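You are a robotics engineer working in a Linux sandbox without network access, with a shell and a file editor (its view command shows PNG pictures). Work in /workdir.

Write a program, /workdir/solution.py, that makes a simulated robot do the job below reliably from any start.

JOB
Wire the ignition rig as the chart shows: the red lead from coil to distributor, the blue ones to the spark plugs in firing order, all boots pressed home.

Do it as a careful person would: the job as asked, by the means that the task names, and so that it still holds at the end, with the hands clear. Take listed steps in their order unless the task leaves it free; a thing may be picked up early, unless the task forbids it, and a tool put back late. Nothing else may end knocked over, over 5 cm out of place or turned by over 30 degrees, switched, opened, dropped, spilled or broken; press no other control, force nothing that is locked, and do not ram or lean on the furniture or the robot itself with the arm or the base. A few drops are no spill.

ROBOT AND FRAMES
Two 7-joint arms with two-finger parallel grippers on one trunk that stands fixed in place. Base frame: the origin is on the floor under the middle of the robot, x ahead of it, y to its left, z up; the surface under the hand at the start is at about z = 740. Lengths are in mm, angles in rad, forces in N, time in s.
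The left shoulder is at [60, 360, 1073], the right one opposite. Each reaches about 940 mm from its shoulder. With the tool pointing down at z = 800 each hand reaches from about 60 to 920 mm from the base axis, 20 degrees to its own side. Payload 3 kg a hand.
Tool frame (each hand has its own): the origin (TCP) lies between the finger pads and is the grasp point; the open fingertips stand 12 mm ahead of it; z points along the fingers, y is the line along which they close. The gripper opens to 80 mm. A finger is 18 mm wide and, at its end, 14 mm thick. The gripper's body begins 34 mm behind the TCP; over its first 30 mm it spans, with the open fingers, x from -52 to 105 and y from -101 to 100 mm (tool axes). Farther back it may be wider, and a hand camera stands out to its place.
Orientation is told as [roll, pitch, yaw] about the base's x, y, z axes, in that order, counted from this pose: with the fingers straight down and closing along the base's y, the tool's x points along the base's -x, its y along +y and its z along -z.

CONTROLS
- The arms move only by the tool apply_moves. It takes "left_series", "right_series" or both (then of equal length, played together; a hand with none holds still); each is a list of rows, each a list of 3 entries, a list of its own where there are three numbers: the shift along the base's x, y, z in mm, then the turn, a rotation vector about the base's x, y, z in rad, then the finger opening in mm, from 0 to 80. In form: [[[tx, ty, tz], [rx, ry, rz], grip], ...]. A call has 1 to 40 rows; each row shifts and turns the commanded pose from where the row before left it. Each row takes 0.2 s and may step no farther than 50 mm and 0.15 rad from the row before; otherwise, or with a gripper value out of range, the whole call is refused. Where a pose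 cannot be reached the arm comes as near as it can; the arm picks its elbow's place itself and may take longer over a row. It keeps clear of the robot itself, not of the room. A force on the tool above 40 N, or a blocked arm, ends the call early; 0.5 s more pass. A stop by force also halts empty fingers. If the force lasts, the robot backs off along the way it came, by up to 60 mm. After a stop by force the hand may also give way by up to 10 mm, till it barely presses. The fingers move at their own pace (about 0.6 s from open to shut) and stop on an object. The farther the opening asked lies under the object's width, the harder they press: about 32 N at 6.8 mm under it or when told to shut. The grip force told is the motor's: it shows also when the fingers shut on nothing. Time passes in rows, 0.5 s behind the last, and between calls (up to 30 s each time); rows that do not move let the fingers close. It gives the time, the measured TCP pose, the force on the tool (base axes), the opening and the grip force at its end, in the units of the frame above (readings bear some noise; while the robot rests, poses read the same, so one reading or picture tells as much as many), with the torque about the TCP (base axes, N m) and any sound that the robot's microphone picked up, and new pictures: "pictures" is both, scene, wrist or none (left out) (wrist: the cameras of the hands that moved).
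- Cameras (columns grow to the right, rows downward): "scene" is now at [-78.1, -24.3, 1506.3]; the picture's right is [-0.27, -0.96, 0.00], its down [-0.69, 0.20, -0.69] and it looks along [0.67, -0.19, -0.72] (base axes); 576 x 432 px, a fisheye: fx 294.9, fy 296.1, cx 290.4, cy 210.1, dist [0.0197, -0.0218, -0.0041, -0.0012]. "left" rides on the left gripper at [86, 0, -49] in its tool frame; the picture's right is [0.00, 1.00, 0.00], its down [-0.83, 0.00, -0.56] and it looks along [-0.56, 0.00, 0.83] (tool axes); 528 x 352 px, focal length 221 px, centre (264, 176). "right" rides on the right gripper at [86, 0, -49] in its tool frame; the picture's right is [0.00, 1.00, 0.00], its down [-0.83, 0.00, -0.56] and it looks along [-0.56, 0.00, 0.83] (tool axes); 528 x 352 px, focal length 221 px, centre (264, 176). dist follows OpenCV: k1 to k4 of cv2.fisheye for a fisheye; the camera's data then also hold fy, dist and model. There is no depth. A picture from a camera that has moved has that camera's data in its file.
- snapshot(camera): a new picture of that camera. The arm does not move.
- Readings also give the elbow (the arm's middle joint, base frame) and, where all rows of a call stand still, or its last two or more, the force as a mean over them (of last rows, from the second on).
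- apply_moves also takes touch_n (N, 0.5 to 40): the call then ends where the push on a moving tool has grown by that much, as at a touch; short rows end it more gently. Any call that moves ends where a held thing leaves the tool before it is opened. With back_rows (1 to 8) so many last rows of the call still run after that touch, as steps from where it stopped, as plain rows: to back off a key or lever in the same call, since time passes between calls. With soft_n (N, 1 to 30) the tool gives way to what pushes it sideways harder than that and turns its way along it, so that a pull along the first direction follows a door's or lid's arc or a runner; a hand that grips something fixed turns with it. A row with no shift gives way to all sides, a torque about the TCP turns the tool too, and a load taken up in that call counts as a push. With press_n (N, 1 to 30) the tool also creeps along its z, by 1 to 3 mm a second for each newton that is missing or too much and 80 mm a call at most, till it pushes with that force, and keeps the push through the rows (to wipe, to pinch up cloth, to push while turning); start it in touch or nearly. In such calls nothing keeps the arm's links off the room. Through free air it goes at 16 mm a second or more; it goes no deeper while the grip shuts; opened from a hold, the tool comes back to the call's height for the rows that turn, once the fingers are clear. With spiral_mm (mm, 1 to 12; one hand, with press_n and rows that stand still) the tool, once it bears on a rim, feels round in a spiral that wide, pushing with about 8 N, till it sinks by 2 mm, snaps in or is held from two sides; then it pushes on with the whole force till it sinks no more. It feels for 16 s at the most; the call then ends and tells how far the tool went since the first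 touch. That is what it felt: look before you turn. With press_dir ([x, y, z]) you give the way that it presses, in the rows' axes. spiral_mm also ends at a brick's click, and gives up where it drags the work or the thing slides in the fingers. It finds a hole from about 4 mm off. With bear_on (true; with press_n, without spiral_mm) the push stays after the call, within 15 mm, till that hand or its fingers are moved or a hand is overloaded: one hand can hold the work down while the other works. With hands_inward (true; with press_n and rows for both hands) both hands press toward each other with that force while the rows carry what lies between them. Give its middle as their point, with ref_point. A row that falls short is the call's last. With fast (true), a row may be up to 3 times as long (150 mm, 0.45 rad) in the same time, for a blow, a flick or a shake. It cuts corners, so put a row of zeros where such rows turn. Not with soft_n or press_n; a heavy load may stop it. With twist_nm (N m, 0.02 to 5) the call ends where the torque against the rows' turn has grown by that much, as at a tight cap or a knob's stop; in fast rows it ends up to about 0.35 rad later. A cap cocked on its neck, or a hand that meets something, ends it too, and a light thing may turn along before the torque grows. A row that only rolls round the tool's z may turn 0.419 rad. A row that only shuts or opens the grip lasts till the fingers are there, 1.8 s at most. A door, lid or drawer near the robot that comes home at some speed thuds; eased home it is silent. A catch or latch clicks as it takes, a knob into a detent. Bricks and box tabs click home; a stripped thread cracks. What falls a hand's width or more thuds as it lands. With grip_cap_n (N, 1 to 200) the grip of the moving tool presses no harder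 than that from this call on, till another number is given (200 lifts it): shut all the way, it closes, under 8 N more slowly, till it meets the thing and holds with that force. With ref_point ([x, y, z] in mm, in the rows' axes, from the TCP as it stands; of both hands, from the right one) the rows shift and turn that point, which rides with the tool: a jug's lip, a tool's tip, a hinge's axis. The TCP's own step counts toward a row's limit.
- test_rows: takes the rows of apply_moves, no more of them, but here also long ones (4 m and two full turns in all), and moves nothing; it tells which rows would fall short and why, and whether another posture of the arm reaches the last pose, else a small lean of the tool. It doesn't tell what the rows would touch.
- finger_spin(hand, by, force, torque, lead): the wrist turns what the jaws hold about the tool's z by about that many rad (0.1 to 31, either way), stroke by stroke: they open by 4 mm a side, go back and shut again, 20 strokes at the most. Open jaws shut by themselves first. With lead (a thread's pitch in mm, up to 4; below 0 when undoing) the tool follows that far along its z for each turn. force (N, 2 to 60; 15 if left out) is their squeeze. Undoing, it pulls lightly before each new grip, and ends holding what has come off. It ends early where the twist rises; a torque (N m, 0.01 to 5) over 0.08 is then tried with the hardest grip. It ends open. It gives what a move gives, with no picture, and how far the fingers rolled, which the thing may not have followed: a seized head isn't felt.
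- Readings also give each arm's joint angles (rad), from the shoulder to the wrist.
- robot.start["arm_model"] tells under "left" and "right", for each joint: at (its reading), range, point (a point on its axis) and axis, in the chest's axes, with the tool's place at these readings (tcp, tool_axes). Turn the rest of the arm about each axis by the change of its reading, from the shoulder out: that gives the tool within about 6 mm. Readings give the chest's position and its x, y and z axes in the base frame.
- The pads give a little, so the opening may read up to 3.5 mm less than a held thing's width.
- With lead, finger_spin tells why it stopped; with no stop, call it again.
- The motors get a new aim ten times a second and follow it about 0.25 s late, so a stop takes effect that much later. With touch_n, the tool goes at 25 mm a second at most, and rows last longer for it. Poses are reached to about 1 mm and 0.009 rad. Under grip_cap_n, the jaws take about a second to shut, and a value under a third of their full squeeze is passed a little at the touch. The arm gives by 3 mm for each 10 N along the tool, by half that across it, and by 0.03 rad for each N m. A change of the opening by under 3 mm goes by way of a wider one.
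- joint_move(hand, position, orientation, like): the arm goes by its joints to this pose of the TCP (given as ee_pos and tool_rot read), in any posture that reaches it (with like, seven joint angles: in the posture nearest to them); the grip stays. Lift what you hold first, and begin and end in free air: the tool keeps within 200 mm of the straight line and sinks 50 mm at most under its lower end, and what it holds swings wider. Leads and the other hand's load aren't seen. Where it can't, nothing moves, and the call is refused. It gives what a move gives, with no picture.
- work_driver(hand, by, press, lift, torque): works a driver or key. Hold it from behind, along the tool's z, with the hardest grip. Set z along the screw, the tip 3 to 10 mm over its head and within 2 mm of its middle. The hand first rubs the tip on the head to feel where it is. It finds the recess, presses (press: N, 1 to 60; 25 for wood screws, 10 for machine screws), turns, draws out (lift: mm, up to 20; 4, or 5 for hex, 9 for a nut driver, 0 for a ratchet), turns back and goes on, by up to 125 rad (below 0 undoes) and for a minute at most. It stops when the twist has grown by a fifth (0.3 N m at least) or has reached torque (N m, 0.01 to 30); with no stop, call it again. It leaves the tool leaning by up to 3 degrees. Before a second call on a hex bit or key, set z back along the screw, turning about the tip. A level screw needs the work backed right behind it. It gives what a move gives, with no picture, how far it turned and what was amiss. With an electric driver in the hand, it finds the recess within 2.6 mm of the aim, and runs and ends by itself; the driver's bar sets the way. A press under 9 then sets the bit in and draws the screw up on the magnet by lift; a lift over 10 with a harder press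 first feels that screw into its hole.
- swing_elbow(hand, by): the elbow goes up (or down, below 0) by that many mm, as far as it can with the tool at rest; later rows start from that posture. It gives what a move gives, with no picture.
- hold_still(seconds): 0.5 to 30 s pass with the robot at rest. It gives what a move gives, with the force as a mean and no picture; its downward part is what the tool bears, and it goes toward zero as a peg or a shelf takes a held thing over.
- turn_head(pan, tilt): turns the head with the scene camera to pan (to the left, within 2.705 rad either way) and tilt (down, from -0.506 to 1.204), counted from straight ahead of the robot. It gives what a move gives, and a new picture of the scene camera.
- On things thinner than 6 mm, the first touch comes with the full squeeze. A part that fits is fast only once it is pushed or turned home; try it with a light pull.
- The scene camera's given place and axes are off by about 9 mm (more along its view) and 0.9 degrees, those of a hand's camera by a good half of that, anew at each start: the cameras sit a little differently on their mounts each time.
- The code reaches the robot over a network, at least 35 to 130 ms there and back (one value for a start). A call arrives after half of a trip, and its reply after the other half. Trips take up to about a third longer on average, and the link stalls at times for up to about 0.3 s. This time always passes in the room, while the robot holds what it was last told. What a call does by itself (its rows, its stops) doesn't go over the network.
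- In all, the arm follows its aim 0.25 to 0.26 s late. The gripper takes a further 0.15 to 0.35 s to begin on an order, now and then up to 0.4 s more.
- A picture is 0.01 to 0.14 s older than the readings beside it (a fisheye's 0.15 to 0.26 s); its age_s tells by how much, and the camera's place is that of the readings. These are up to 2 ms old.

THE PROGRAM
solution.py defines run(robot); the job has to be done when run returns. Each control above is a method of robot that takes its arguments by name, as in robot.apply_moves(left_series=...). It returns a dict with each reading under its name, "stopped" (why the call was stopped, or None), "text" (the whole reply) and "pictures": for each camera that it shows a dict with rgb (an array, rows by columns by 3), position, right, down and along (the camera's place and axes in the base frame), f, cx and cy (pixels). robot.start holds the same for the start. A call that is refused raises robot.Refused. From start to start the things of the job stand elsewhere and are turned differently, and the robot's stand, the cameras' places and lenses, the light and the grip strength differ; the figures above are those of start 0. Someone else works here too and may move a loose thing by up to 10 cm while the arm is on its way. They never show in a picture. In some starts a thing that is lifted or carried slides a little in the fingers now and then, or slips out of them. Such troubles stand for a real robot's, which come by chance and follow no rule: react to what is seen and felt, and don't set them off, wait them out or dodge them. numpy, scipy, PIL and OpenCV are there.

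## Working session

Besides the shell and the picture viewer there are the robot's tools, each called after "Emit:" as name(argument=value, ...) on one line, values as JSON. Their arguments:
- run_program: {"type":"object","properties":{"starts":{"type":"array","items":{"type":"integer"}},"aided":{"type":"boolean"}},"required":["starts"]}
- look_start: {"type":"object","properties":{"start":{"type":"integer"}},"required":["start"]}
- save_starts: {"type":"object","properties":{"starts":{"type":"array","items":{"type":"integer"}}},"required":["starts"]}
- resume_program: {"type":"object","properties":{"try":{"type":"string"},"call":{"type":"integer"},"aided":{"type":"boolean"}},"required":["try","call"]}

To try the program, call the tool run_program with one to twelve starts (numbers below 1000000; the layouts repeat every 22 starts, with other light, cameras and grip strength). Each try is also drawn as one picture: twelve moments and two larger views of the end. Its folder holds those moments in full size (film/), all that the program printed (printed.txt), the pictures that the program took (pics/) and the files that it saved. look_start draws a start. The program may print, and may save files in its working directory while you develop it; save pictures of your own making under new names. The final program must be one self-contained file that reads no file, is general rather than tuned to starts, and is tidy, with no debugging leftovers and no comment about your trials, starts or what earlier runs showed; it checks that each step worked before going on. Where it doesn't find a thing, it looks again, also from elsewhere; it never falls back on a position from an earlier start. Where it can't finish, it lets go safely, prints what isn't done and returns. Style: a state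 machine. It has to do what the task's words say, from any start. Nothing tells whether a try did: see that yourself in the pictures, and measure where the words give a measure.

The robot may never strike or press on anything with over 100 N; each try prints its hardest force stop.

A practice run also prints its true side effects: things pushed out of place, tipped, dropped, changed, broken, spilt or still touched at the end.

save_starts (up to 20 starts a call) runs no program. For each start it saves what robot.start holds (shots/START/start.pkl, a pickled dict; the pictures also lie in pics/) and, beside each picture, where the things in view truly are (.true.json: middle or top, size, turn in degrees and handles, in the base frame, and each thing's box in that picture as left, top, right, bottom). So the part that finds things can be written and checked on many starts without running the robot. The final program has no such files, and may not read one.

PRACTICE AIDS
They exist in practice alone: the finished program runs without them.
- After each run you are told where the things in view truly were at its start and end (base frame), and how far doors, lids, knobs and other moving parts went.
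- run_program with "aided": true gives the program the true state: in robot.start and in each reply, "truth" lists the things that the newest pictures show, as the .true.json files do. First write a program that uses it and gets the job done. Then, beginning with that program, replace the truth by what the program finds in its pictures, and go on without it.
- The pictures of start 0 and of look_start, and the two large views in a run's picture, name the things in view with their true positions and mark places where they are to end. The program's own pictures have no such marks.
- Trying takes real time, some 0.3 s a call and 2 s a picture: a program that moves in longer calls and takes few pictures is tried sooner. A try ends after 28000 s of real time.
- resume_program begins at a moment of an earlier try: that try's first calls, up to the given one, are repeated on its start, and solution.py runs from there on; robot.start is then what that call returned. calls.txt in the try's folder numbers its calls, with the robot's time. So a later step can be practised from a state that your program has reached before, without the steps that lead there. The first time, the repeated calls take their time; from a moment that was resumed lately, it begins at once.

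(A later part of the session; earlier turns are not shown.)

```bash
cd /workdir && cat src/10_head.py src/30_things.py src/50_arm.py
```

```text
"""Wires the ignition rig: red lead from coil to distributor, blue leads as the chart shows.

Lengths are in mm, angles in rad, forces in N, all in the robot's base frame unless named otherwise.
"""
import heapq
import itertools
from collections import Counter
from dataclasses import dataclass, replace
from enum import Enum, auto
from functools import cached_property

import cv2
import numpy as np
from scipy.ndimage import gaussian_filter1d
from scipy.optimize import least_squares, linear_sum_assignment
from scipy.spatial import cKDTree
from scipy.spatial.distance import cdist
from scipy.spatial.transform import Rotation

TABLE = 740.0
CLEAR = TABLE + 340  # a hand at this height passes over everything on the table
UP = np.array([0.0, 0.0, 1.0])
SIDE = {"left": 1, "right": -1}


class Setback(Exception):
    """A step did not work; the state machine looks again and tries anew."""


# ---------------------------------------------------------------- geometry

def norm(v):
    return np.linalg.norm(v, axis=-1)


def unit(v):
    v = np.asarray(v, float)
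    return v / np.maximum(norm(v), 1e-9)[..., None]


def ramp(value, low, high):
    return np.clip((value - low) / (high - low), 0, 1)


def level(angle):
    """The level direction at this angle from the base's x."""
    return np.array([np.cos(angle), np.sin(angle), 0.0])


def turn(rotvec):
    return Rotation.from_rotvec(rotvec).as_matrix()


def rotvec(matrix):
    return Rotation.from_matrix(matrix).as_rotvec()


def across(v, axis):
    """The part of v at right angles to a unit axis."""
    return v - np.sum(v * axis, -1, keepdims=True) * axis


@dataclass
class Pose:
    """A place and axes. On a route, the hand may pitch by `slack` to suit the arm."""
    p: np.ndarray
    R: np.ndarray
    slack: float = 0.0

    def shifted(self, by, slack=0.0):
        return Pose(self.p + by, self.R, slack)

    def at_height(self, z, slack=0.0):
        return self.shifted(UP * (z - self.p[2]), slack)

    def world(self, local):
        return np.asarray(local) @ self.R.T + self.p

    def local(self, world):
        return (np.asarray(world) - self.p) @ self.R

    def toward(self, other, share):
        return Pose(self.p + share * (other.p - self.p), turn(share * rotvec(other.R @ self.R.T)) @ self.R,
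                    self.slack + share * (other.slack - self.slack))

    def gap(self, other):
        return norm(other.p - self.p), norm(rotvec(other.R @ self.R.T))


def subdivide(poses, step=35, angle=0.2):
    """The poses after the first, with more between them so that no step is longer than given."""
    out = []
    for a, b in zip(poses, poses[1:]):
        shift, swing = a.gap(b)
        n = int(max(shift / step, swing / angle)) + 1
        out += [a.toward(b, (i + 1) / n) for i in range(n)]
    return out


def grid(*ranges):
    return np.stack(np.meshgrid(*ranges, indexing="ij"), -1).reshape(-1, len(ranges)).astype(float)


def grip_axes(ahead, side, lean):
    """Tool axes for a hand that holds a rod from `side`, leaning back, with its camera toward `ahead`."""
    side = unit(across(side, ahead))
    x = np.cos(lean) * ahead + np.sin(lean) * side
    z = np.sin(lean) * ahead - np.cos(lean) * side
    return np.column_stack([x, np.cross(z, x), z])




# ---------------------------------------------------------------- the things of the job

CABLE_RADIUS = 3.5
LEAD_LENGTH = 535.0  # from mouth to mouth


@dataclass(frozen=True)
class Mould:
    """A kind of boot. `hold` and `depth` (how far a post goes in) count from the mouth."""
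    colour: str
    radius: float
    length: float
    hold: float
    depth: float


BLACK = Mould("black", 9.0, 36.0, 20.0, 15.5)
ORANGE = Mould("orange", 8.0, 50.0, 25.0, 27.5)


@dataclass(eq=False)
class Boot:
    mould: Mould
    mouth: np.ndarray
    axis: np.ndarray  # out of the mouth
    post: str = None  # what it sits on

    def behind_mouth(self, by):
        return self.mouth - np.multiply.outer(by, self.axis)

    @property
    def middle(self):
        return self.behind_mouth(self.mould.length / 2)

    @property
    def tail(self):
        return self.behind_mouth(self.mould.length)

    def balls(self):
        return balls(self.behind_mouth(np.arange(6, self.mould.length - 6, 5)), self.mould.radius)


@dataclass(eq=False)
class Lead:
    """A lead, taken from one of its ends."""
    colour: str
    boot: Boot
    far_boot: Boot
    path: np.ndarray  # the cable from boot to far_boot

    def reversed(self):
        return Lead(self.colour, self.far_boot, self.boot, self.path[::-1])

    @property
    def posts(self):
        return {self.boot.post, self.far_boot.post} - {None}

    @property
    def curl(self):
        """1 where the far leg of the lead's loop lies left of the near one, -1 where it lies to the right."""
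        ways = np.diff(self.path, axis=0)
        return -np.sign(np.cross(ways[:-1], ways[1:])[:, 2].sum())

    @property
    def crossed(self):
        """Whether the legs of the lead's loop touch, so that one may stay hooked on the other when lifted."""
        parts = self.balls()[:, :2]
        return cdist(parts[:len(parts) // 3], parts[-len(parts) // 3:]).min() < 18

    def balls(self):
        """The lead as an obstacle. Where it arches through the air it gives way, so it counts as thinner."""
        give = np.clip(0.3 * (self.path[:, 2] - TABLE - 25), 0, 9)
        return np.vstack([self.boot.balls(), balls(self.path, CABLE_RADIUS - give), self.far_boot.balls()[::-1]])

    def burden(self, other):
        """How surely the other lead lies on this one, from 0 to 1."""
        mine, theirs = self.balls(), other.balls()
        apart = cdist(mine[:, :2], theirs[:, :2])

        def heights(parts, apart):
            """Where two cables run together the views blend them, so their heights are taken from either side."""
            sure = np.flatnonzero((apart.min(1) > 8) | (parts[:, 3] > CABLE_RADIUS))
            return np.interp(np.arange(len(parts)), sure, parts[sure, 2])

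        i, j = np.nonzero(apart < np.maximum(mine[:, 3:], theirs[:, 3]) + 2)
        above = heights(theirs, apart.T)[j] - heights(mine, apart)[i]
        return ramp(above[above < 30], 0.5, 4).max(initial=0)


@dataclass
class Post:
    """A spark plug or tower that takes a boot."""
    name: str
    mould: Mould
    tip: np.ndarray
    axis: np.ndarray  # the way in which the boot is pushed on

    def seated(self):
        return Boot(self.mould, self.tip + self.axis * self.mould.depth, self.axis, self.name)


def balls(points, radius):
    points = np.reshape(points, (-1, 3))
    return np.column_stack([points, np.broadcast_to(radius, len(points))])


def box_skin(low, high, step):
    points = grid(*(np.linspace(a, b, int((b - a) / step) + 2) for a, b in zip(low, high)))
    return balls(points[(np.isclose(points, low) | np.isclose(points, high)).any(1)], 0)


class Rig:
    """The rig's parts. Its frame lies on the table under the distributor, with the plugs pointing along -x."""

    TOWER_HEIGHT = 118.6
    TOWERS = {"centre": (0, 0), "near left": (-22.35, 22.35), "far left": (22.35, 22.35),
              "far right": (22.35, -22.35), "near right": (-22.35, -22.35)}
    PLUGS = {"plug %d" % (i + 1): (-50.0, 274.6 - 46 * i, 45.0) for i in range(4)}
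    COIL = (-38.0, -120.5, 45.3)
    NEAR_EDGE, WALL = -352, -595

    def __init__(self, frame):
        self.frame = frame
        self.ahead = frame.R[:, 0]
        posts = [Post(name, BLACK, frame.world([*at, self.TOWER_HEIGHT]), -UP) for name, at in self.TOWERS.items()]
        posts += [Post(name, ORANGE, frame.world(at), self.ahead) for name, at in self.PLUGS.items()]
        posts.append(Post("coil", BLACK, frame.world(self.COIL), self.ahead))
        self.posts = {post.name: post for post in posts}
        solid = self.solid()
        self.balls = balls(frame.world(solid[:, :3]), solid[:, 3])
        self.tree = cKDTree(self.balls[:, :3])

    def floor(self, points):
        """The height under which nothing lies at these points."""
        x, y, _ = np.moveaxis(self.frame.local(points), -1, 0)
        chart = np.where(np.abs(y - 160) < 270, 4 * np.maximum(x - 30, 0), 0)
        return TABLE + chart - 2 * np.maximum(self.NEAR_EDGE - 10 - x, 0)

    def hand(self, place, degrees, lean, slack=0.0):
        """The pose of a hand that holds a level boot at this place and heading."""
        return Pose(self.frame.world(place), grip_axes(self.heading(degrees), UP, lean), slack)

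    def heading(self, degrees):
        return self.frame.R @ level(np.radians(degrees))

    def solid(self):
        """Balls over the rig, and over the space behind it where the chart and the battery stand."""
        ring = np.array([level(a) for a in np.arange(0, 6.28, 0.2)])
        cap = [ring * 37 + UP * z for z in range(8, 89, 8)] + [ring * r + UP * 88 for r in (12, 25)]
        coil = [ring[:, ::-1] * (22 if x > 30 else 12) + self.COIL + [x, 0, 0] for x in range(28, 150, 8)]
        return np.vstack([
            balls(cap, 6), balls(coil, 6), box_skin((45, -27, 15), (75, 27, 70), 10),
            balls([[*at, z] for at in self.TOWERS.values() for z in (98, 105, 112)], 6.5),
            balls([np.add(at, [x, 0, 0]) for at in (*self.PLUGS.values(), self.COIL) for x in range(6, 46, 6)], 6),
            box_skin((-40, -40, 8), (40, 40, 9), 8), box_skin((-4, 107, 0), (44, 305, 71), 10),
            balls([[62 + 0.5 * z, y, z] for y, z in grid(range(-110, 430, 18), range(0, 271, 18))], 0),
            box_skin((100, -560, 0), (300, -250, 195), 25), box_skin((100, 440, 0), (300, 640, 90), 25)])


# ---------------------------------------------------------------- keeping clear

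LINK_RADIUS = 60.0
HAND_BALLS = np.array([[0, 0, -10, 40], [0, 70, -66, 45], [0, -70, -66, 45], [93, 0, -60, 20], [0, 0, -120, 55]])


def hand_boxes(width):
    """The hand as rounded boxes in the tool frame: middle, half sizes, rounding."""
    boxes = [[0, 0, -49, 17, 95, 10, 5], [0, 0, -84, 24, 92, 14, 8], [-37, 0, -70, 15, 20, 25, 0],
             [93, 0, -60, 0, 0, 0, 18], [55, 0, -68, 25, 4, 0, 8], [0, 0, -145, 0, 0, 5, 52]]
    for side in (1, -1):
        for z, tall, thick in ((2, 10, 7), (-13, 5, 10), (-26, 8, 14)):
            boxes.append([0, side * (width / 2 + thick), z, 9, thick, tall, 0])
    boxes = np.array(boxes, float)
    return boxes[:, :3], boxes[:, 3:6], boxes[:, 6]


class Obstacles:
    """Balls that the robot keeps clear of, beside the table and the wall on its right; `soft` ones where it can."""

    def __init__(self, parts, wall, soft=()):
        self.balls, self.wall = np.vstack(parts), wall
        self.soft = Obstacles(soft, wall) if soft else None
        self.tree = cKDTree(self.balls[:, :3])

    def gap(self, points):
        apart, nearest = self.tree.query(points, distance_upper_bound=200)
        apart = apart - self.balls[np.minimum(nearest, len(self.balls) - 1), 3]
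        return np.minimum(apart, np.minimum(points[..., 2] - TABLE, points[..., 1] - self.wall))

    def hand_gap(self, pose, width):
        """The free space round a hand, up to 60 mm; the table only counts where the hand would touch it."""
        middle, half, rounding = hand_boxes(width)
        least = (pose.world(middle) - half @ np.abs(pose.R.T) - rounding[:, None]).min(0)
        if least[2] < TABLE + 0.3:
            return least[2] - TABLE - 10
        near = self.balls[self.tree.query_ball_point(pose.world([0, 0, -70]), 180)]
        beyond = np.abs(pose.local(near[:, :3])[:, None] - middle) - half
        apart = norm(np.maximum(beyond, 0)) + np.minimum(beyond.max(2), 0) - rounding - near[:, 3:]
        return min(apart.min(initial=60), least[1] - self.wall - 20)


# ---------------------------------------------------------------- the arms

class Link:
    """The robot and its newest readings."""

    def __init__(self, robot):
        self.robot, self.readings = robot, robot.start

    def call(self, control, **arguments):
        try:
            reply = getattr(self.robot, control)(**arguments)
        except self.robot.Refused as refusal:
            raise Setback("%s was refused: %s" % (control, refusal))
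        if control != "snapshot":
            self.readings = reply
        return reply


class Arm:
    """Plans and makes the moves of one arm."""

    FLIP = np.diag([-1.0, 1.0, -1.0])
    MARKS = np.array([[0, 0, 0], [0, 100, -40], [0, -100, -40], [90, 0, -50]])
    REST = np.array([-0.1, -1.1, 0.0, 2.85, 0.0, 1.2, -1.6])

    def __init__(self, link, name):
        self.link, self.name, self.side = link, name, SIDE[name]
        start = link.robot.start
        chest = Pose(np.array(start["chest position"]), np.array(start["chest axes"]).T)
        self.joints = Kinematics(start["arm_model"][name], chest)
        self.camera = Camera(start["pictures"][name], self.pose)
        self.opening, self.rest = 80.0, self.REST.copy()

    def reading(self, what):
        return np.array(self.link.readings["%s_%s" % (self.name, what)], float)

    @property
    def pose(self):
        return Pose(self.reading("ee_pos"), Rotation.from_euler("xyz", self.reading("tool_rot")).as_matrix() @ self.FLIP)

    @property
    def q(self):
        return self.reading("joint angles")

    @property
    def width(self):
        return float(self.reading("width"))

    @property
    def tug(self):
        """The force on the hand, but for an upward push."""
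        return norm(np.minimum(self.reading("force"), [np.inf, np.inf, 0]))

    def balls(self):
        """This arm as an obstacle to the other one."""
        links = self.joints.forward(self.q[None])[2]
        return np.vstack([balls(links, LINK_RADIUS + 20), balls(self.pose.world(HAND_BALLS[:, :3]), HAND_BALLS[:, 3] + 20)])

    def picture(self):
        rgb = self.link.call("snapshot", camera=self.name)["pictures"][self.name]["rgb"]
        return View(self.camera, self.pose, self.width, rgb)

    # -- planning

    def choices(self, pose, width, obstacles):
        """The postures that reach a pose within its slack without touching anything, and what each costs."""
        found, costs = [np.zeros((0, 7))], [np.zeros(0)]
        steps = int(pose.slack / 0.22)
        for pitch in 0.22 * np.arange(-steps, steps + 1):
            pitched = Pose(pose.p, pose.R @ turn([0, pitch, 0]))
            gap = obstacles.hand_gap(pitched, width)
            q = self.joints.postures(pitched) if gap > 0 else []
            if len(q):
                room = obstacles.gap(self.joints.forward(q)[2]).min(1) - LINK_RADIUS
                cost = self.joints.strain(q) + 3 * pitch ** 2 + 0.05 * (max(25 - gap, 0) + np.maximum(60 - room, 0))
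                if obstacles.soft and steps:
                    cost += 0.1 * max(15 - obstacles.soft.hand_gap(pitched, width), 0)
                found.append(q[room > 12])
                costs.append(cost[room > 12])
        return np.vstack(found), np.concatenate(costs)

    def plan(self, legs, width, obstacles, from_here=True):
        """The easiest postures along legs (lists of poses), one array a leg, or None where there are none."""
        last = self.pose if from_here else legs[0][0]
        dense = []
        for leg in legs:
            dense.append(subdivide([last] + leg))
            last = leg[-1]
        layers, links, cost = [self.q[None]] if from_here else [], [], np.zeros(1)
        for pose in itertools.chain(*dense):
            q, own = self.choices(pose, width, obstacles)
            if len(q) and layers:
                step = cdist(q, layers[-1])
                total = cost + np.where(step < 0.9, 6 * step ** 2, np.inf)
                keep = np.isfinite(total.min(1))
                q, own = q[keep], own[keep] + total.min(1)[keep]
                links.append(total.argmin(1)[keep])
            if not len(q):
                return None
            layers.append(q)
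            cost = own
        picks = [cost.argmin()]
        for link in reversed(links):
            picks.insert(0, link[picks[0]])
        route = np.array([layer[i] for layer, i in zip(layers, picks)])[int(from_here):]
        return np.split(route, np.cumsum([len(leg) for leg in dense])[:-1])

    def marks(self, q):
        p, R, _ = self.joints.forward(q)
        return p[:, None] + self.MARKS @ R.transpose(0, 2, 1)

    # -- moving

    def place(self, pose, like=None):
        """Goes by the joints to a pose."""
        before = self.tug
        reply = self.link.call("joint_move", hand=self.name, position=pose.p.tolist(),
                               orientation=Rotation.from_matrix(pose.R @ self.FLIP).as_euler("xyz").tolist(),
                               like=(self.q if like is None else like).tolist())
        if reply["stopped"]:
            raise Setback(reply["stopped"])
        if self.opening == 0 and self.tug > max(before + 1, 8):
            raise Setback("the lead is caught on something")

    def follow(self, route, obstacles, stride=20):
        """Goes through planned postures, leaving out those that an even joint move passes closely enough."""
        route = np.vstack([self.q, route])
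        allowed = np.clip([obstacles.hand_gap(self.joints.pose(q), self.width) / 2 for q in route], 4, 25)
        i = 0
        while i < len(route) - 1:
            j = i + 1
            while j < min(len(route) - 1, i + stride) and self.passes(route[i:j + 2], allowed[i:j + 2]):
                j += 1
            self.place(self.joints.pose(route[j]), route[j])
            i = j

    def passes(self, route, allowed):
        even = self.marks(np.linspace(route[0], route[-1], 12 * len(route)))
        return (norm(even[:, None] - self.marks(route)).max(2).min(0) < allowed).all()

    def swing_to(self, goal, obstacles):
        """Changes posture high over the table, along the shortest of many bowed joint paths that is free."""
        start = self.q
        if np.abs(goal - start).max() < 0.06:
            return
        stops = int(np.abs(goal - start).max() / 1.2) + 1
        share = np.linspace(0, 1, 8 * stops + 1)[:, None]
        for count in (1, 600):
            bows = np.random.default_rng(0).normal(size=(count, 1, 7)) * np.linspace(0, 0.8, count)[:, None, None]
            paths = start + share * (goal - start) + 4 * share * (1 - share) * bows
            p, R, links = self.joints.forward(paths.reshape(-1, 7))
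            points = np.concatenate([links, p[:, None] + HAND_BALLS[:, :3] @ R.transpose(0, 2, 1)], 1)
            radii = np.r_[[LINK_RADIUS] * links.shape[1], HAND_BALLS[:, 3]]
            room = (np.minimum(obstacles.gap(points), points[..., 2] - CLEAR + 100) - radii).min(1).reshape(count, -1)
            free = (room.min(1) > min(room[0, 0], room[0, -1], 35) - 10) & (self.joints.leeway(paths).min((1, 2)) > 0)
            if free.any():
                length = norm(np.diff(p.reshape(count, -1, 3), axis=1)).sum(1) + 200 * norm(bows[:, 0])
                stride = 8 if count == 1 else 4
                for q in paths[np.where(free, length, np.inf).argmin(), stride::stride]:
                    self.place(self.joints.pose(q), q)
                return
        raise Setback("the %s arm finds no free way to change its posture" % self.name)

    def look(self, eye, target, obstacles, roll=0.0):
        """Takes a picture of the target from a place high over the table."""
        best = (np.inf, None)
        for swivel in (0, 0.5, -0.5, 1.0, -1.0, 1.5, -1.5):
            pose = self.camera.aimed(eye, target, level(swivel - self.side * (np.pi / 2 + roll)))
            q, cost = self.choices(pose, self.width, obstacles)
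            if len(q):
                cost = cost + swivel ** 2 + 0.1 * ((q - self.q) ** 2).sum(1)
                best = min(best, (cost.min(), q[cost.argmin()]), key=lambda option: option[0])
        if best[1] is None:
            raise Setback("the %s camera cannot get to %s" % (self.name, np.round(eye)))
        self.swing_to(best[1], obstacles)
        return self.picture()

    def withdraw(self, away, obstacles):
        """Backs away, rises clear of the table and goes to rest."""
        pose = self.pose
        if pose.p[2] < CLEAR - 60:
            ways = ([pose.shifted(by, 0.25), pose.shifted(by).at_height(CLEAR + 20, 0.7)] for by in (away, 60 * UP))
            routes = next(filter(None, (self.plan([way], self.width, obstacles) for way in ways)), None)
            if routes:
                self.follow(routes[0], obstacles)
            else:
                self.shift(UP * (CLEAR - pose.p[2]), 20)
        self.swing_to(self.rest, obstacles)

    def shift(self, by, rows=1, **options):
        series = [[(np.asarray(by, float) / rows).tolist(), [0, 0, 0], self.opening]] * rows
        return self.link.call("apply_moves", **{self.name + "_series": series}, **options)

    def grip(self, opening):
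        self.opening = float(opening)
        return self.shift([0, 0, 0])
```

```bash
cd /workdir && cat dev_hook.py lib.py ed.py mk.sh; cat src/20_kin.py src/40_view.py src/45_scene.py
```

```text
# ---- practice instrumentation
import pickle,time
np.set_printoptions(precision=1,suppress=True,linewidth=200)
def run(robot):
    global print
    lines=[];say=print;print=lambda *a:lines.append(' '.join(map(str,a)))
    Job.MOST_SETBACKS,Job.MOST_ERRANDS=LIMITS
    J=Job(robot);out=[];ev=[];tag=['find_rig'];T=[None];n=[0];t0=time.time()
    rel=lambda p:(np.array(p)-J.rig.frame.p).round().astype(int).tolist()
    def true_near(p,col):
        c=[t for t in T[0] or [] if col in t['name'] and 'boot' in t['name']]
        return min(c,key=lambda t:norm(np.array(t['centre'])-p)) if c else None
    call=Link.call
    def call2(self,control,**k):
        n[0]+=1
        try: r=call(self,control,**k)
        except Setback:
            if 'like' in k: print('     #%d refused'%n[0],J.arms[k['hand']].q.round(2).tolist(),np.round(k['like'],2).tolist(),np.round(k['position']))
            raise
        if 'press_n' in k and 'snap' not in str(r.get('heard')): print('     #%d spiral'%n[0],[l for l in r['text'].split('\n') if 'went' in l or 'stopped' in l])
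        if control=='snapshot': T[0]=r.get('truth')
        if r.get('heard') not in (None,'','snap') or r.get('stopped') and 'press_n' not in k: print('     #%d %s heard=%s stopped=%s'%(n[0],control,r.get('heard'),str(r.get('stopped'))[:70] if 'press_n' not in k else ''))
        for h in SIDE:
            if control!='snapshot' and norm(np.array(r[h+'_force']))>5: print('     #%d force'%n[0],h,r[h+'_force'],rel(r[h+'_ee_pos']) if J.rig else '')
        return r
    Link.call=call2
    pic=Arm.picture
    def pic2(self):
        v=pic(self);out.append((tag[0],self.name,v.tool.p,v.tool.R,v.width,cv2.imencode('.png',v.rgb)[1],T[0]));return v
    Arm.picture=pic2
    def inhand(label):
        e=J.errand;a=J.arms[e.hand];tag[0]='%s%d'%(label,J.errands);a.picture()
        if J.held:
            ev.append((label,len(out)-1,J.held.mould.colour,J.held.mouth,J.held.axis))
            t=true_near(a.pose.p,J.held.mould.colour)
            if t and (norm(a.pose.local(t['centre'])-J.held.middle)>2 or abs(t['tilt']-np.degrees(np.arccos(abs(a.pose.R@J.held.axis)[2])))>4.5): print('    %s w %.1f true-held %s tilt %d vs %.0f'%(label,a.width,a.pose.local(t['centre'])-J.held.middle,t['tilt'],np.degrees(np.arccos(abs(a.pose.R@J.held.axis)[2]))))
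    def wrap(name):
        f=getattr(Job,name)
        def g(self):
            tag[0]='%s%d'%(name,self.errands);c=time.process_time();k=len(out)
            if name=='survey': ev.append(('state',n[0],set(self.seated),dict(self.last_seen),self.errands))
            at=n[0];r=f(self);c=time.process_time()-c
            if name=='find_rig': print('rig',self.rig.frame.p,np.degrees(rotvec(self.rig.frame.R)[2]).round(2))
            if name=='survey':
                print('  S%d #%d t%.0f views %d cpu %.0f'%(self.errands,at,self.link.readings['time_s'],len(out)-k,c),' | '.join(l.colour[0]+' '+'-'.join(b.post or '%d,%d,%d@%.0f'%(*rel(b.middle),np.degrees(np.arctan2(b.axis[1],b.axis[0]))) for b in (l.boot,l.far_boot))+('' if l.posts else 'X'*int(l.crossed))+'RL'[int(l.curl>0)] for l in self.leads if len(l.posts)<2))
                ev.append(('leads',self.errands,[(l.colour,l.path,[(b.mould.colour,b.mouth,b.axis,b.post) for b in(l.boot,l.far_boot)]) for l in self.leads]))
                TT=[t for o in out[k:] for t in o[6] or [] if 'boot' in t['name']]
                off={n_:min(norm(np.array(t['centre'])-self.rig.posts[n_].seated().middle) for t in TT) for n_ in self.seated} if TT else {}
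                if any(v>2 for v in off.values()): print('    OFF',{a:round(float(v),1) for a,v in off.items() if v>2})
                if STOP(self): return State.DONE
            if name=='choose' and r is State.GRASP:
                e=self.errand;print('E%d %s %s %s lean %.2f back %d cost %.1f from %s to %s cpu %.0f'%(self.errands,e.kind,e.post.name if e.post else '',e.hand,e.hold.lean,e.hold.back,e.cost,rel(e.hold.pose.p),rel(e.legs[-1][-1].p),c))
            if name=='grasp' and T[0]: inhand('gripped')
            if name=='carry' and T[0]: inhand('carried')
            return r
        setattr(Job,name,g)
    for s in State:
        if s is not State.DONE: wrap(s.name.lower())
    try:
        if RESUME:
            R=pickle.loads(RESUME);J.rig=Rig(Pose(*R['frame']));J.wiring=R['wiring'];_,n[0],J.seated,J.last_seen,J.errands=R['state']
            for h,a in J.arms.items(): a.camera.mount=Pose(*R['cams'][h][:2]);a.camera.white=R['cams'][h][2];a.opening=50.
            Job.find_rig=lambda self:State.SURVEY
        J.run()
    finally:
        print('sim %.0f real %.0f cpu %.0f setbacks %d errands %d'%(J.link.readings['time_s'],time.time()-t0,time.process_time(),J.setbacks,J.errands))
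        open('log.txt','w').write('\n'.join(lines)+'\n');say('\n'.join(l[:100] for l in lines[-2:]))
        if J.rig: pickle.dump(dict(views=out,ev=ev,frame=(J.rig.frame.p,J.rig.frame.R),wiring=J.wiring,start=dict(robot.start),cams={h:(a.camera.mount.p,a.camera.mount.R,a.camera.white) for h,a in J.arms.items()}),open('log.pkl','wb'))
RESUME=None
LIMITS=8,23
STOP=lambda J:False
import glob,pickle,time,sys
exec(''.join(open(f).read() for f in sorted(glob.glob('/workdir/src/*.py'))))
from mont import mont
np.set_printoptions(precision=2,suppress=True,linewidth=200)
def tool_of(r,h): return Pose(np.array(r[h+'_ee_pos'],float),Rotation.from_euler('xyz',r[h+'_tool_rot']).as_matrix()@Arm.FLIP)
def load(run):
    d=pickle.load(open(glob.glob('/workdir/runs/%s*/data.pkl'%run)[0],'rb'));s=d['start']
    d['cams']={h:Camera(s['pictures'][h],tool_of(s,h)) for h in SIDE}
    d['V']=[]
    for tag,h,p,R,w,rgb in d['views']:
        v=View(d['cams'][h],Pose(p,R),w,rgb);v.tag=tag;v.hand=h;d['V'].append(v)
    return d
def crop(im,c,r,s):
    M=np.array([[s,0,(r-c[0])*s],[0,s,(r-c[1])*s]],float)
    return cv2.warpAffine(im,M,(int(2*r*s),int(2*r*s)),flags=cv2.INTER_CUBIC)
def prep(run):
    d=load(run);inv=lambda v:(np.abs(v.pixels(d['cap']+[0,0,118])-[264,125])<[230,105]).all()
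    F,m=calibrate([v for v in d['V'] if v.tag in('cal','find','post','survey') and inv(v)],Pose(d['cap'],np.eye(3)))
    d['rig']=Rig(F);print(F.p,m)
    for h,c in d['cams'].items():
        P=F.world(grid(range(-330,-60,10),range(-400,500,10),[0]))
        c.white=np.median(np.vstack([sample(np.float32(v.rgb),v.pixels(P))[sample(v.unhidden,v.pixels(P))==1] for v in d['V'][:28] if v.hand==h]),0)
    return d
def cmp(b,T,C):
    t=min((t for t in T if 'boot' in t['name']),key=lambda t:norm(np.array(t['centre'])-b.middle))
    y=np.degrees(np.arctan2(b.axis[1],b.axis[0]))
    return '%s %s err %s yaw %.0f err %.1f tilt %.0f/%d'%(b.mould.colour[:3],(b.middle-C).round(),(b.middle-t['centre']).round(1),y,(y-t['yaw'])%180-90,np.degrees(np.arcsin(b.axis[2])),90-t['tilt'])
COL=[(255,255,0),(0,255,0),(255,0,255),(0,255,255),(255,255,255),(255,128,0)]
def draw(v,paths,s=1.5):
    im=cv2.resize(v.rgb,None,fx=s,fy=s)
    for p,c in zip(paths,COL*3): cv2.polylines(im,[np.int32(((v.pixels(p)+.5)*s-.5)*16)],False,c,1,cv2.LINE_AA,4)
    return im
def plan_view(paths,C,s=1.0,y0=450,y1=-350):
    im=np.full((int(500*s),int((y0-y1)*s),3),30,np.uint8)
    for x in range(-400,100,100): im[int((80-x)*s)]=70;cv2.putText(im,str(x),(0,int((80-x)*s)),0,.35,(200,200,200))
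    for y in range((y1//100+1)*100,y0,100): im[:,int((y0-y)*s)]=70;cv2.putText(im,str(y),(int((y0-y)*s),10),0,.35,(200,200,200))
    for p,c in zip(paths,COL*3):
        p=p-C;q=np.int32(np.column_stack([y0-p[:,1],80-p[:,0]])*s);cv2.polylines(im,[q],False,c,1,cv2.LINE_AA)
        for k in range(5,len(p),11): cv2.putText(im,'%d'%p[k,2],tuple(q[k].tolist()),0,.35,c)
    return im
class FakeRobot:
    class Refused(Exception): pass
    def __init__(s,start): s.start=start
def fakejob(start,rig):
    J=Job(FakeRobot(start));J.rig=rig;J.wiring.update({"plug 1": "near left", "plug 3": "far left", "plug 4": "far right", "plug 2": "near right"});r=J.link.readings=dict(start)
    for h,a in J.arms.items():
        P=a.joints.pose(a.REST);r[h+'_joint angles']=a.REST;r[h+'_ee_pos']=P.p;r[h+'_tool_rot']=Rotation.from_matrix(P.R@a.FLIP).as_euler('xyz')
    return J
def tell(J):
    e=J.errand;rel=lambda p:(p-J.rig.frame.p).round()
    print(e.kind,e.post.name if e.post else '',e.hand,e.hold.lean,e.hold.back,round(e.cost,1),rel(e.hold.pose.p),rel(e.legs[-1][-1].p))
def log(run):
    d=pickle.load(open(sorted(glob.glob('/workdir/runs/%s/log.pkl'%run))[-1],'rb'));s=d['start']
    if 'arm_model' not in s or 'left' not in s['pictures']: s=d['start']=pickle.load(open('/workdir/shots/0/start.pkl','rb'))
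    C={h:Camera(s['pictures'][h],tool_of(s,h)) for h in SIDE}
    for h,c in C.items(): c.mount=Pose(*d['cams'][h][:2]);c.white=d['cams'][h][2]
    d['V']=[];d['rig']=Rig(Pose(*d['frame']));d['C']=d['frame'][0]
    for tag,h,p,R,w,png,T in d['views']:
        v=View(C[h],Pose(p,R),w,cv2.imdecode(png,1));v.tag=tag;v.hand=h;v.T=T;d['V'].append(v)
    M={'black':BLACK,'orange':ORANGE}
    d['L']={e[1]:[Lead(c,*[Boot(M[b[0]],*b[1:]) for b in B],p) for c,p,B in e[2]] for e in d['ev'] if e[0]=='leads'}
    d['S']={e[4]:e for e in d['ev'] if e[0]=='state'}
    d['tag']=lambda t:[v for v in d['V'] if v.tag==t]
    return d
def job_at(d,k):
    J=fakejob(d['start'],d['rig']);J.scene=Scene(d['tag']('survey%d'%k));_,_,J.seated,J.last_seen,J.errands=d['S'][k];J.leads=d['L'].get(k,[]);return J
def full(l): return np.vstack([l.boot.mouth,l.path,l.far_boot.mouth])
import os
if os.path.exists('/workdir/v/a.png'): os.remove('/workdir/v/a.png')
def moved(leads,by):
    mb=lambda b:Boot(b.mould,b.mouth+by,b.axis,b.post)
    return [Lead(l.colour,mb(l.boot),mb(l.far_boot),l.path+by) for l in leads]
CAPS=[(607,-109),(607,-59),(657,-209),(657,-9),(707,-159),(707,-9),(757,-209),(757,-109)]
def sub(f,*pairs):
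    import glob
    f=glob.glob('src/%s*'%f)[0] if f.isdigit() else f
    s=open(f).read()
    for p in pairs:
        assert p[0] in s,(f,p[0])
        if len(p)==2: s=s.replace(*p)
        else:
            i=s.index(p[0]);j=s.index(p[1],i) if p[1] else len(s);s=s[:i]+p[2]+s[j:]
    open(f,'w').write(s)
cat src/*.py dev_hook.py > solution.py; [ -n "$1" ] && echo "$1" >> solution.py; python3 -m py_compile solution.py
# ---------------------------------------------------------------- arm postures

def angle_about(axis, a, b):
    """The turn about the axis that brings a toward b."""
    a, b = across(a, axis), across(b, axis)
    return np.arctan2(np.cross(a, b) @ axis, np.sum(a * b, -1))


def angles_about_two(outer, inner, a, b, branch):
    """Turns about two crossing axes, the inner one first, that bring a to b, and where there are such."""
    cos = outer @ inner
    s = (b @ outer - cos * (a @ inner)) / (1 - cos ** 2)
    t = (a @ inner - cos * (b @ outer)) / (1 - cos ** 2)
    rest = (1 - s ** 2 - t ** 2 - 2 * s * t * cos) / (1 - cos ** 2)
    between = np.outer(s, outer) + np.outer(t, inner) + np.outer(branch * np.sqrt(np.abs(rest)), np.cross(outer, inner))
    return angle_about(outer, between, b), angle_about(inner, a, between), rest >= 0


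class Kinematics:
    """One arm's joints, worked out for many postures at once."""

    EASY = np.array([0.2, 0.3, 0.0, 1.9, 0.4, 1.1, -1.6])
    WEIGHT = np.array([0.15, 0.1, 0.5, 0.05, 0.12, 0.25, 0.08])

    def __init__(self, model, chest):
        self.at = np.array(model["at"])
        self.low, self.high = np.array(model["range"]).T
        self.points = chest.world(model["point"])
        self.axes = unit(np.array(model["axis"]) @ chest.R.T)
        self.tool = Pose(chest.world(model["tcp"]), chest.R @ np.array(model["tool_axes"]).T)
        self.skew = [np.cross(np.eye(3), axis) for axis in self.axes]

    def spin(self, joint, by):
        K, by = self.skew[joint], by[:, None, None]
        return np.eye(3) + np.sin(by) * K + (1 - np.cos(by)) * (K @ K)

    def forward(self, q):
        """TCP, tool axes and the middles of balls along the arm, for each row of joint angles."""
        R, t, points, axes = np.tile(np.eye(3), (len(q), 1, 1)), np.zeros((len(q), 3)), [], []
        for joint, point in enumerate(self.points):
            points.append(R @ point + t)
            axes.append(R @ self.axes[joint])
            R = R @ self.spin(joint, q[:, joint] - self.at[joint])
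            t = points[-1] - R @ point
        tcp, elbow, wrist, flange = R @ self.tool.p + t, points[3], points[4], points[6]
        balls = [points[2], elbow + 50 * axes[3], elbow - 50 * axes[3], (2 * elbow + wrist) / 3,
                 (elbow + 2 * wrist) / 3, wrist + 55 * axes[5], wrist - 55 * axes[5], flange]
        return tcp, R @ self.tool.R, np.stack(balls, 1)

    def pose(self, q):
        p, R, _ = self.forward(np.array([q]))
        return Pose(p[0], R[0])

    def leeway(self, q):
        return np.minimum(q - self.low, self.high - q)

    def postures(self, pose):
        """All postures that reach the pose: in closed form, for each of many angles of the last joint."""
        last, wrist_branch, shoulder_branch = (a.ravel() for a in np.meshgrid(
            np.arange(self.low[6] + 0.11, self.high[6] - 0.1, 0.025) - self.at[6], (1, -1), (1, -1)))
        shoulder, elbow, wrist, flange = self.points[[0, 3, 4, 6]]
        axes, moved = self.axes, pose.R @ self.tool.R.T
        R = moved @ self.spin(6, -last)
        span = shoulder - (pose.p + moved @ (flange - self.tool.p) + R @ (wrist - flange))
        upper, fore = norm(shoulder - elbow), norm(wrist - elbow)
        cos = (upper ** 2 + fore ** 2 - norm(span) ** 2) / (2 * upper * fore)
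        bent = angle_about(axes[3], wrist - elbow, shoulder - elbow)
        q4 = bent - np.sign(bent) * np.arccos(np.clip(cos, -1, 1))
        seen_from_forearm = unit(elbow + self.spin(3, -q4) @ (shoulder - elbow) - wrist)
        seen_from_hand = unit(np.einsum("nji,nj->ni", R, span))
        q5, q6, wrist_ok = angles_about_two(axes[4], axes[5], seen_from_hand, seen_from_forearm, wrist_branch)
        R = R @ self.spin(5, -q6) @ self.spin(4, -q5) @ self.spin(3, -q4)
        q1, q2, shoulder_ok = angles_about_two(axes[0], axes[1], axes[2], R @ axes[2], shoulder_branch)
        q3 = angle_about(axes[2], axes[3], self.spin(1, -q2) @ self.spin(0, -q1) @ R @ axes[3])
        q = self.low + (np.column_stack([q1, q2, q3, q4, q5, q6, last]) + self.at - self.low) % (2 * np.pi)
        easy = (self.leeway(q).min(1) > 0.1) & (q[:, 3] > 0.6) & (np.abs(q[:, 2]) < 1.6)
        return q[(np.abs(cos) < 1) & wrist_ok & shoulder_ok & easy]

    def strain(self, q):
        """How awkward postures are."""
        return (self.WEIGHT * (q - self.EASY) ** 2 + 5 * np.maximum(0.5 - self.leeway(q), 0) ** 2).sum(-1)


# ---------------------------------------------------------------- pictures

def blur(image, sigma):
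    return cv2.GaussianBlur(image, (0, 0), sigma)


def sample(image, pixels):
    """The image's values at an array of (column, row); zero outside."""
    flat = np.float32(pixels).reshape(-1, 2)
    padded = np.pad(flat, ((0, -len(flat) % 512), (0, 0))).reshape(-1, 512, 2)
< truncated lines 251-265 >
...."""
        along = unit(target - eye)
        down = unit(across(down, along))
        R = np.column_stack([np.cross(down, along), down, along]) @ self.mount.R.T
        return Pose(eye - R @ self.mount.p, R)

    def balance(self, views, table_points):
        """Learns the table's colour from this camera's views of it."""
        colours = []
        for view in views:
            if view.camera is self:
                pixels = view.pixels(table_points)
                colours.append(sample(np.float32(view.rgb), pixels)[sample(view.unhidden, pixels) == 1])
        self.white = np.median(np.vstack(colours), 0)


class View:
    """A picture of a hand's camera, with the pose and opening of that hand."""

    def __init__(self, camera, tool, width, rgb):
        self.camera, self.tool, self.width, self.rgb = camera, tool, width, np.asarray(rgb)

    @property
    def eye(self):
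        return Pose(self.tool.world(self.camera.mount.p), self.tool.R @ self.camera.mount.R)

    def pixels(self, points):
        seen = self.eye.local(points)
        return self.camera.centre + self.camera.f * seen[..., :2] / np.maximum(seen[..., 2:], 1)

    def scale(self, point):
        """Pixels to the millimetre at a point."""
        return self.camera.f / self.eye.local(point)[2]

    @cached_property
    def unhidden(self):
        """Where the fingers do not cover the picture."""
        mask = np.ones(self.rgb.shape[:2], np.float32)
        for side in (1, -1):
            finger = [[x, side * (self.width / 2 + y), z] for x in (-11, 11)
                      for y, z in ((-2, 13), (17, 13), (-2, -11), (42, -34), (12, -34))]
            cv2.fillConvexPoly(mask, cv2.convexHull(np.int32(self.pixels(self.tool.world(finger)))), 0)
        return mask

    @cached_property
    def maps(self):
        """How much each pixel looks like each of the job's colours, from 0 to 1."""
        rgb = blur(np.float32(self.rgb), 0.6) * np.float32(140 / self.camera.white) + 4
        warm, cool = np.log(rgb[..., 0] / rgb[..., 1]), np.log(rgb[..., 2] / rgb[..., 1])
        light = rgb.max(2)
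        reach = int(45 * self.camera.f / max(self.eye.p[2] - TABLE, 100))
        around = cv2.morphologyEx(blur(rgb[..., 1], 1.5), cv2.MORPH_CLOSE, np.ones((reach, reach), np.uint8))
        neutral = ramp(np.maximum(np.abs(warm), np.abs(cool - 0.1)), 0.3, 0.17)
        return {"blue": ramp(cool, 0.17, 0.6),
                "red": ramp(warm + 3 * np.minimum(cool, 0), 0.2, 0.8),
                "orange": ramp(warm, 0.25, 0.45) * ramp(-cool - 0.45 * warm, 0.0, 0.14),
                "brown": ramp(warm, 0.3, 0.5) * ramp(-cool, 0.5, 0.4),
                "black": ramp(light / around + warm - cool, 0.58, 0.28) * neutral}


def spot_tower_tips(view, tips):
    """Where a picture shows the brass tips that are expected at these points."""
    rgb = np.float32(view.rgb)
    brass = (rgb[..., 1] - rgb[..., 2]) / (blur(rgb[..., 1], 6) + 25)
    size = 2.2 * view.scale(tips[0])
    spots = blur(brass, size / 1.3) - blur(brass, size * 1.3)
    tried = view.pixels(tips) + grid(range(-25, 26), range(-25, 26))[:, None]
    pattern = tried[np.sort(sample(spots, tried), 1)[:, :3].sum(1).argmax()]
    fine = np.arange(-3, 3.01, 0.5)
    tried = pattern[:, None] + grid(fine, fine)
    values = sample(spots, tried)
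    peak = values.max(1, keepdims=True)
    weights = np.maximum(values - 0.8 * peak, 1e-9)
    return (weights[..., None] * tried).sum(1) / weights.sum(1, keepdims=True)


def calibrate(views, frame):
    """Fits the cameras' mounts and the rig's frame to the tower tips; gives the frame and the misfit in pixels."""
    cameras = list({id(view.camera): view.camera for view in views}.values())
    mounts = [camera.mount for camera in cameras]
    tips = np.array([[*at, Rig.TOWER_HEIGHT] for at in Rig.TOWERS.values()])
    spread = np.r_[20, 20, 1, 0.2, ([5] * 3 + [0.01] * 3) * len(cameras)]

    def apply(x):
        x = x * spread
        for camera, mount, change in zip(cameras, mounts, x[4:].reshape(-1, 6)):
            camera.mount = Pose(mount.p + change[:3], turn(change[3:]) @ mount.R)
        return Pose(frame.p + x[:3], turn(UP * x[3]) @ frame.R)

    def misfit(x):
        points = apply(x).world(tips)
        return np.array([view.pixels(points) for view in views]) - spotted

    x = np.zeros(len(spread))
    for _ in range(2):
        spotted = np.array([spot_tower_tips(view, apply(x).world(tips)) for view in views])
        x = least_squares(lambda x: np.r_[misfit(x).ravel(), 0.1 * x], x, loss="soft_l1", f_scale=0.3).x
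    return apply(x), np.median(norm(misfit(x)))


# ---------------------------------------------------------------- finding boots and cables

def outline(mould, mouths, axes, eye, grown):
    """Points on the outlines, as seen from `eye`, of boots that are larger all round by `grown`."""
    mouths, axes = mouths[:, None], axes[:, None]
    sideways = unit(np.cross(axes, mouths - eye))
    outward = np.cross(sideways, axes) * -np.sign(np.sum(axes * (mouths - eye), -1, keepdims=True))
    back = np.linspace(2, mould.length - 2, 9)[:, None]
    radius = np.interp(back, [mould.length - 9, mould.length], [mould.radius, 4.9]) + grown
    angle = np.linspace(0.5, np.pi - 0.5, 6)[:, None]
    rim = np.cos(angle) * sideways + np.sin(angle) * outward
    return np.concatenate([mouths - back * axes + radius * sideways, mouths - back * axes - radius * sideways,
                           mouths + grown * axes + (mould.radius + grown / 2) * rim,
                           mouths - (mould.length + grown) * axes - 4.9 * rim[:, 1:-1]], 1)


def climb(score, spread, rounds=10):
    """The change, of about this spread, that scores best; score(changes, progress) rates many at once."""
    random, best, spread = np.random.default_rng(0), np.zeros(len(spread)), np.diag(np.square(spread, dtype=float))
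    for step in range(rounds):
        tried = random.multivariate_normal(best, spread, 200)
        elite = tried[np.argsort(score(tried, step / (rounds - 1)))[-25:]]
        best, spread = elite.mean(0), 0.2 * spread + 0.8 * (elite - best).T @ (elite - best) / len(elite)
    return best, float(score(best[None], 1)[0])


class Scene:
    """What several views show together."""

    STEP = 6.0
    BENDS = np.vstack([[0, 0]] + [size * level(a)[:2] for size, count in ((0.07, 6), (0.18, 8), (0.36, 8))
                                  for a in np.arange(count) * 2 * np.pi / count + size])

    def __init__(self, views):
        self.views = views

    def support(self, colour, points):
        """The share of the views that show this colour at each point."""
        total, count = 0, 0
        for view in self.views:
            pixels = np.float32(view.pixels(points))
            seen = sample(view.unhidden, pixels)
            total, count = total + seen * sample(view.maps[colour], pixels), count + seen
        return total / np.maximum(count, min(len(self.views), 2))

    def contrast(self, mould, mouths, axes, blurred=0.0):
        """How sharply the views show the outlines of these boots, from 0 to 1."""
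        total, count = 0, 1e-6
        for view in self.views:
            scale = max(view.scale(mouths[0]), 0.1)
            inner, outer = (view.pixels(outline(mould, mouths, axes, view.eye.p, way * max(1.5 / scale, 4 * blurred)))
                            for way in (-1, 1))
            image, seen = view.maps[mould.colour], scale * sample(view.unhidden, outer.mean(0))
            total, count = total + (sample(image, inner) - sample(image, outer)) @ seen, count + seen.sum()
        return total / count

    def fit(self, guess, spread=3.0):
        """The boot that fits the views best near a guess, and how well."""
        mould = guess.mould

        def changed(x):
            axes = unit(guess.axis + across(x[:, 3:], guess.axis))
            return guess.middle + x[:, :3] + axes * mould.length / 2, axes

        def score(x, progress):
            mouths, axes = changed(x)
            lowest = mouths[:, 2] - np.maximum(axes[:, 2], 0) * (mould.length - 9) - mould.radius
            unlikely = np.interp(lowest - TABLE, (-20, 0, 10), (0.6, 0, 0.04)) + 0.15 * np.abs(axes[:, 2])
            return self.contrast(mould, mouths, axes, 1 - progress) - unlikely

        x, quality = climb(score, [spread] * 3 + [0.15] * 3, 12)
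        mouths, axes = changed(x[None])
        return Boot(mould, mouths[0], axes[0]), quality

    def cable_at(self, boot):
        """The colour of a boot's cable, and how clearly it shows."""
        around = across(grid(*[(-2, 0, 2)] * 3), boot.axis)
        points = boot.behind_mouth(boot.mould.length + np.array([5, 9, 13]))[:, None] + around
        return max(((colour, self.support(colour, points).max(1).mean()) for colour in ("blue", "red")),
                   key=lambda option: option[1])

    def distributor(self):
        """The place on the table under the brown cap, and how clearly it shows."""
        xs, ys = np.arange(400, 950, 3), np.arange(-550, 350, 3)
        cells = grid(xs, ys, [TABLE + 85])
        brown = self.support("brown", cells).reshape(len(xs), len(ys))
        radius = 3 * np.hypot(*np.mgrid[-22:23, -22:23])
        disc, ring = radius < 38, (radius > 52) & (radius < 66)
        scores = cv2.filter2D(brown, -1, disc / disc.sum() - ring / ring.sum())
        return cells[scores.argmax()] - 85 * UP, scores.max()

    def loose_boots(self, rig, seated):
        """All boots that lie on the table or on other leads, each with the colour of its cable."""
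        cells = rig.frame.world(np.vstack([grid(range(-420, 130, 3), range(-560, 710, 3), (9, 20)),
                                           grid(range(-200, -35, 3), range(-160, 320, 3), (38, 55))]))
        cells = cells[rig.tree.query(cells, distance_upper_bound=12)[0] > 11]
        axes = np.array([level(a) for a in np.arange(24) * np.pi / 12])
        found = []
        for mould, least in ((ORANGE, 0.4), (BLACK, 0.6)):
            middles = cells[self.support(mould.colour, cells) > least]
            half = mould.length / 2

            def along(colour, offsets):
                points = middles[:, None, None] + np.array(offsets)[:, None] * axes[:, None]
                return self.support(colour, points).mean(2)

            if not len(middles):
                continue
            cable = np.maximum(*(along(colour, [-half - 6, -half - 12]) for colour in ("blue", "red")))
            scores = along(mould.colour, np.linspace(4 - half, half - 4, 5)) ** 2 * np.minimum(cable, 0.4 + cable / 5)
            while scores.max() > least / 4:
                i, j = np.unravel_index(scores.argmax(), scores.shape)
                boot, quality = self.fit(Boot(mould, middles[i] + half * axes[j], axes[j]))
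                scores[norm(middles - middles[i]) < 12] = 0
                colour, clear = self.cable_at(boot)
                known = seated + [other for other, _ in found]
                if quality > 0.25 and clear > 0.3 and all(norm(boot.middle - other.middle) > 13 for other in known):
                    found.append((boot, colour))
                    scores[cdist(middles[:, :2], boot.balls()[:, :2]).min(1) < 12] = 0
        return found

    def pair_up(self, colour, boots, far_boots, floor, doubt):
        """The leads that join these boots, each with its cost; doubt(boot, far_boot) adds to a pair's cost."""
        if not boots or not far_boots:
            return []
        halves = {boot: self.trace(colour, boot, LEAD_LENGTH / 2, floor) for boot in {*boots, *far_boots}}
        joins = [[join(halves[a], halves[b]) for b in far_boots] for a in boots]
        costs = np.array([[min(cost, 60) + doubt(a, b) for b, (cost, _) in zip(far_boots, row)]
                          for a, row in zip(boots, joins)])
        return [(Lead(colour, boots[i], far_boots[j], self.centred(colour, joins[i][j][1])), costs[i, j])
                for i, j in zip(*linear_sum_assignment(costs))]

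    def centred(self, colour, path):
        """A traced path, moved into the middle of its cable."""
        ways = unit(np.gradient(path, axis=0))
        sideways = unit(np.cross(ways, [0.01, 0.02, 1]))
        offsets = grid(range(-4, 5), range(-10, 11)) @ np.stack([sideways, np.cross(ways, sideways)], 1)
        weights = self.support(colour, path[:, None] + offsets)[..., None] ** 6 + 1e-4
        return path + gaussian_filter1d((weights * offsets).sum(1) / weights.sum(1), 1, axis=0)

    def follow(self, colour, boot, floor):
        """The lead that begins at a boot, with its far boot put where the cable ends."""
        paths, costs = self.trace(colour, boot, LEAD_LENGTH - BLACK.length, floor)
        path = paths[costs.argmin()]
        axis = unit(path[-1] - path[-4])
        return Lead(colour, boot, Boot(BLACK, path[-1] + BLACK.length * axis, axis), path)

    def trace(self, colour, boot, length, floor):
        """Ways that a boot's cable may take, to this length from the mouth: their points and what each costs."""
        points, ways, costs = boot.tail[None], -boot.axis[None], np.zeros(1)
        paths = points[:, None]
        for _ in range(round((length - boot.mould.length) / self.STEP)):
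            first = unit(np.cross(ways, [0.01, 0.02, 1]))
            ways = unit(ways[:, None] + self.BENDS @ np.stack([first, np.cross(ways, first)], 1))
            points = points[:, None] + self.STEP * ways
            sunk = np.maximum(floor(points) + CABLE_RADIUS - 1 - points[..., 2], 0)
            costs = costs[:, None] + 2 * (1 - self.support(colour, points)) ** 2 + 4 * (self.BENDS ** 2).sum(1) + 0.3 * sunk
            points, ways, costs = points.reshape(-1, 3), ways.reshape(-1, 3), costs.ravel()
            keep = np.argsort(costs)
            keep = keep[costs[keep] < costs.min() + 12]
            keep = keep[first_in_cells(points[keep] + 10 * ways[keep], 2.5)]
            keep = np.union1d(keep[:150], keep[first_in_cells(points[keep] + 10 * ways[keep], 6)[:250]])
            points, ways, costs = points[keep], ways[keep], costs[keep]
            paths = np.concatenate([paths[keep // len(self.BENDS)], points[:, None]], 1)
        return paths, costs - costs.min()


def first_in_cells(points, size):
    """The index of the first point in each cube of this size, in order."""
    return np.sort(np.unique(np.round(points / size) @ [1, 1e3, 1e6], return_index=True)[1])


def join(half, other):
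    """The cost and the points of the best cable made of two traced halves."""
    (a, a_costs), (b, b_costs) = half, other
    a_ways, b_ways = unit(a[:, -1] - a[:, -2])[:, None], unit(b[:, -2] - b[:, -1])
    apart = b[:, -1] - a[:, -1, None]
    aside = norm(across(apart, unit(a_ways + b_ways)))
    costs = a_costs[:, None] + b_costs + (norm(apart) / 12) ** 2 + (aside / 4) ** 2 + 4 * norm(a_ways - b_ways) ** 2
    i, j = np.unravel_index(costs.argmin(), costs.shape)
    return costs[i, j], np.vstack([a[i, :-1], (a[i, -1] + b[j, -1]) / 2, b[j, -2::-1]])
```

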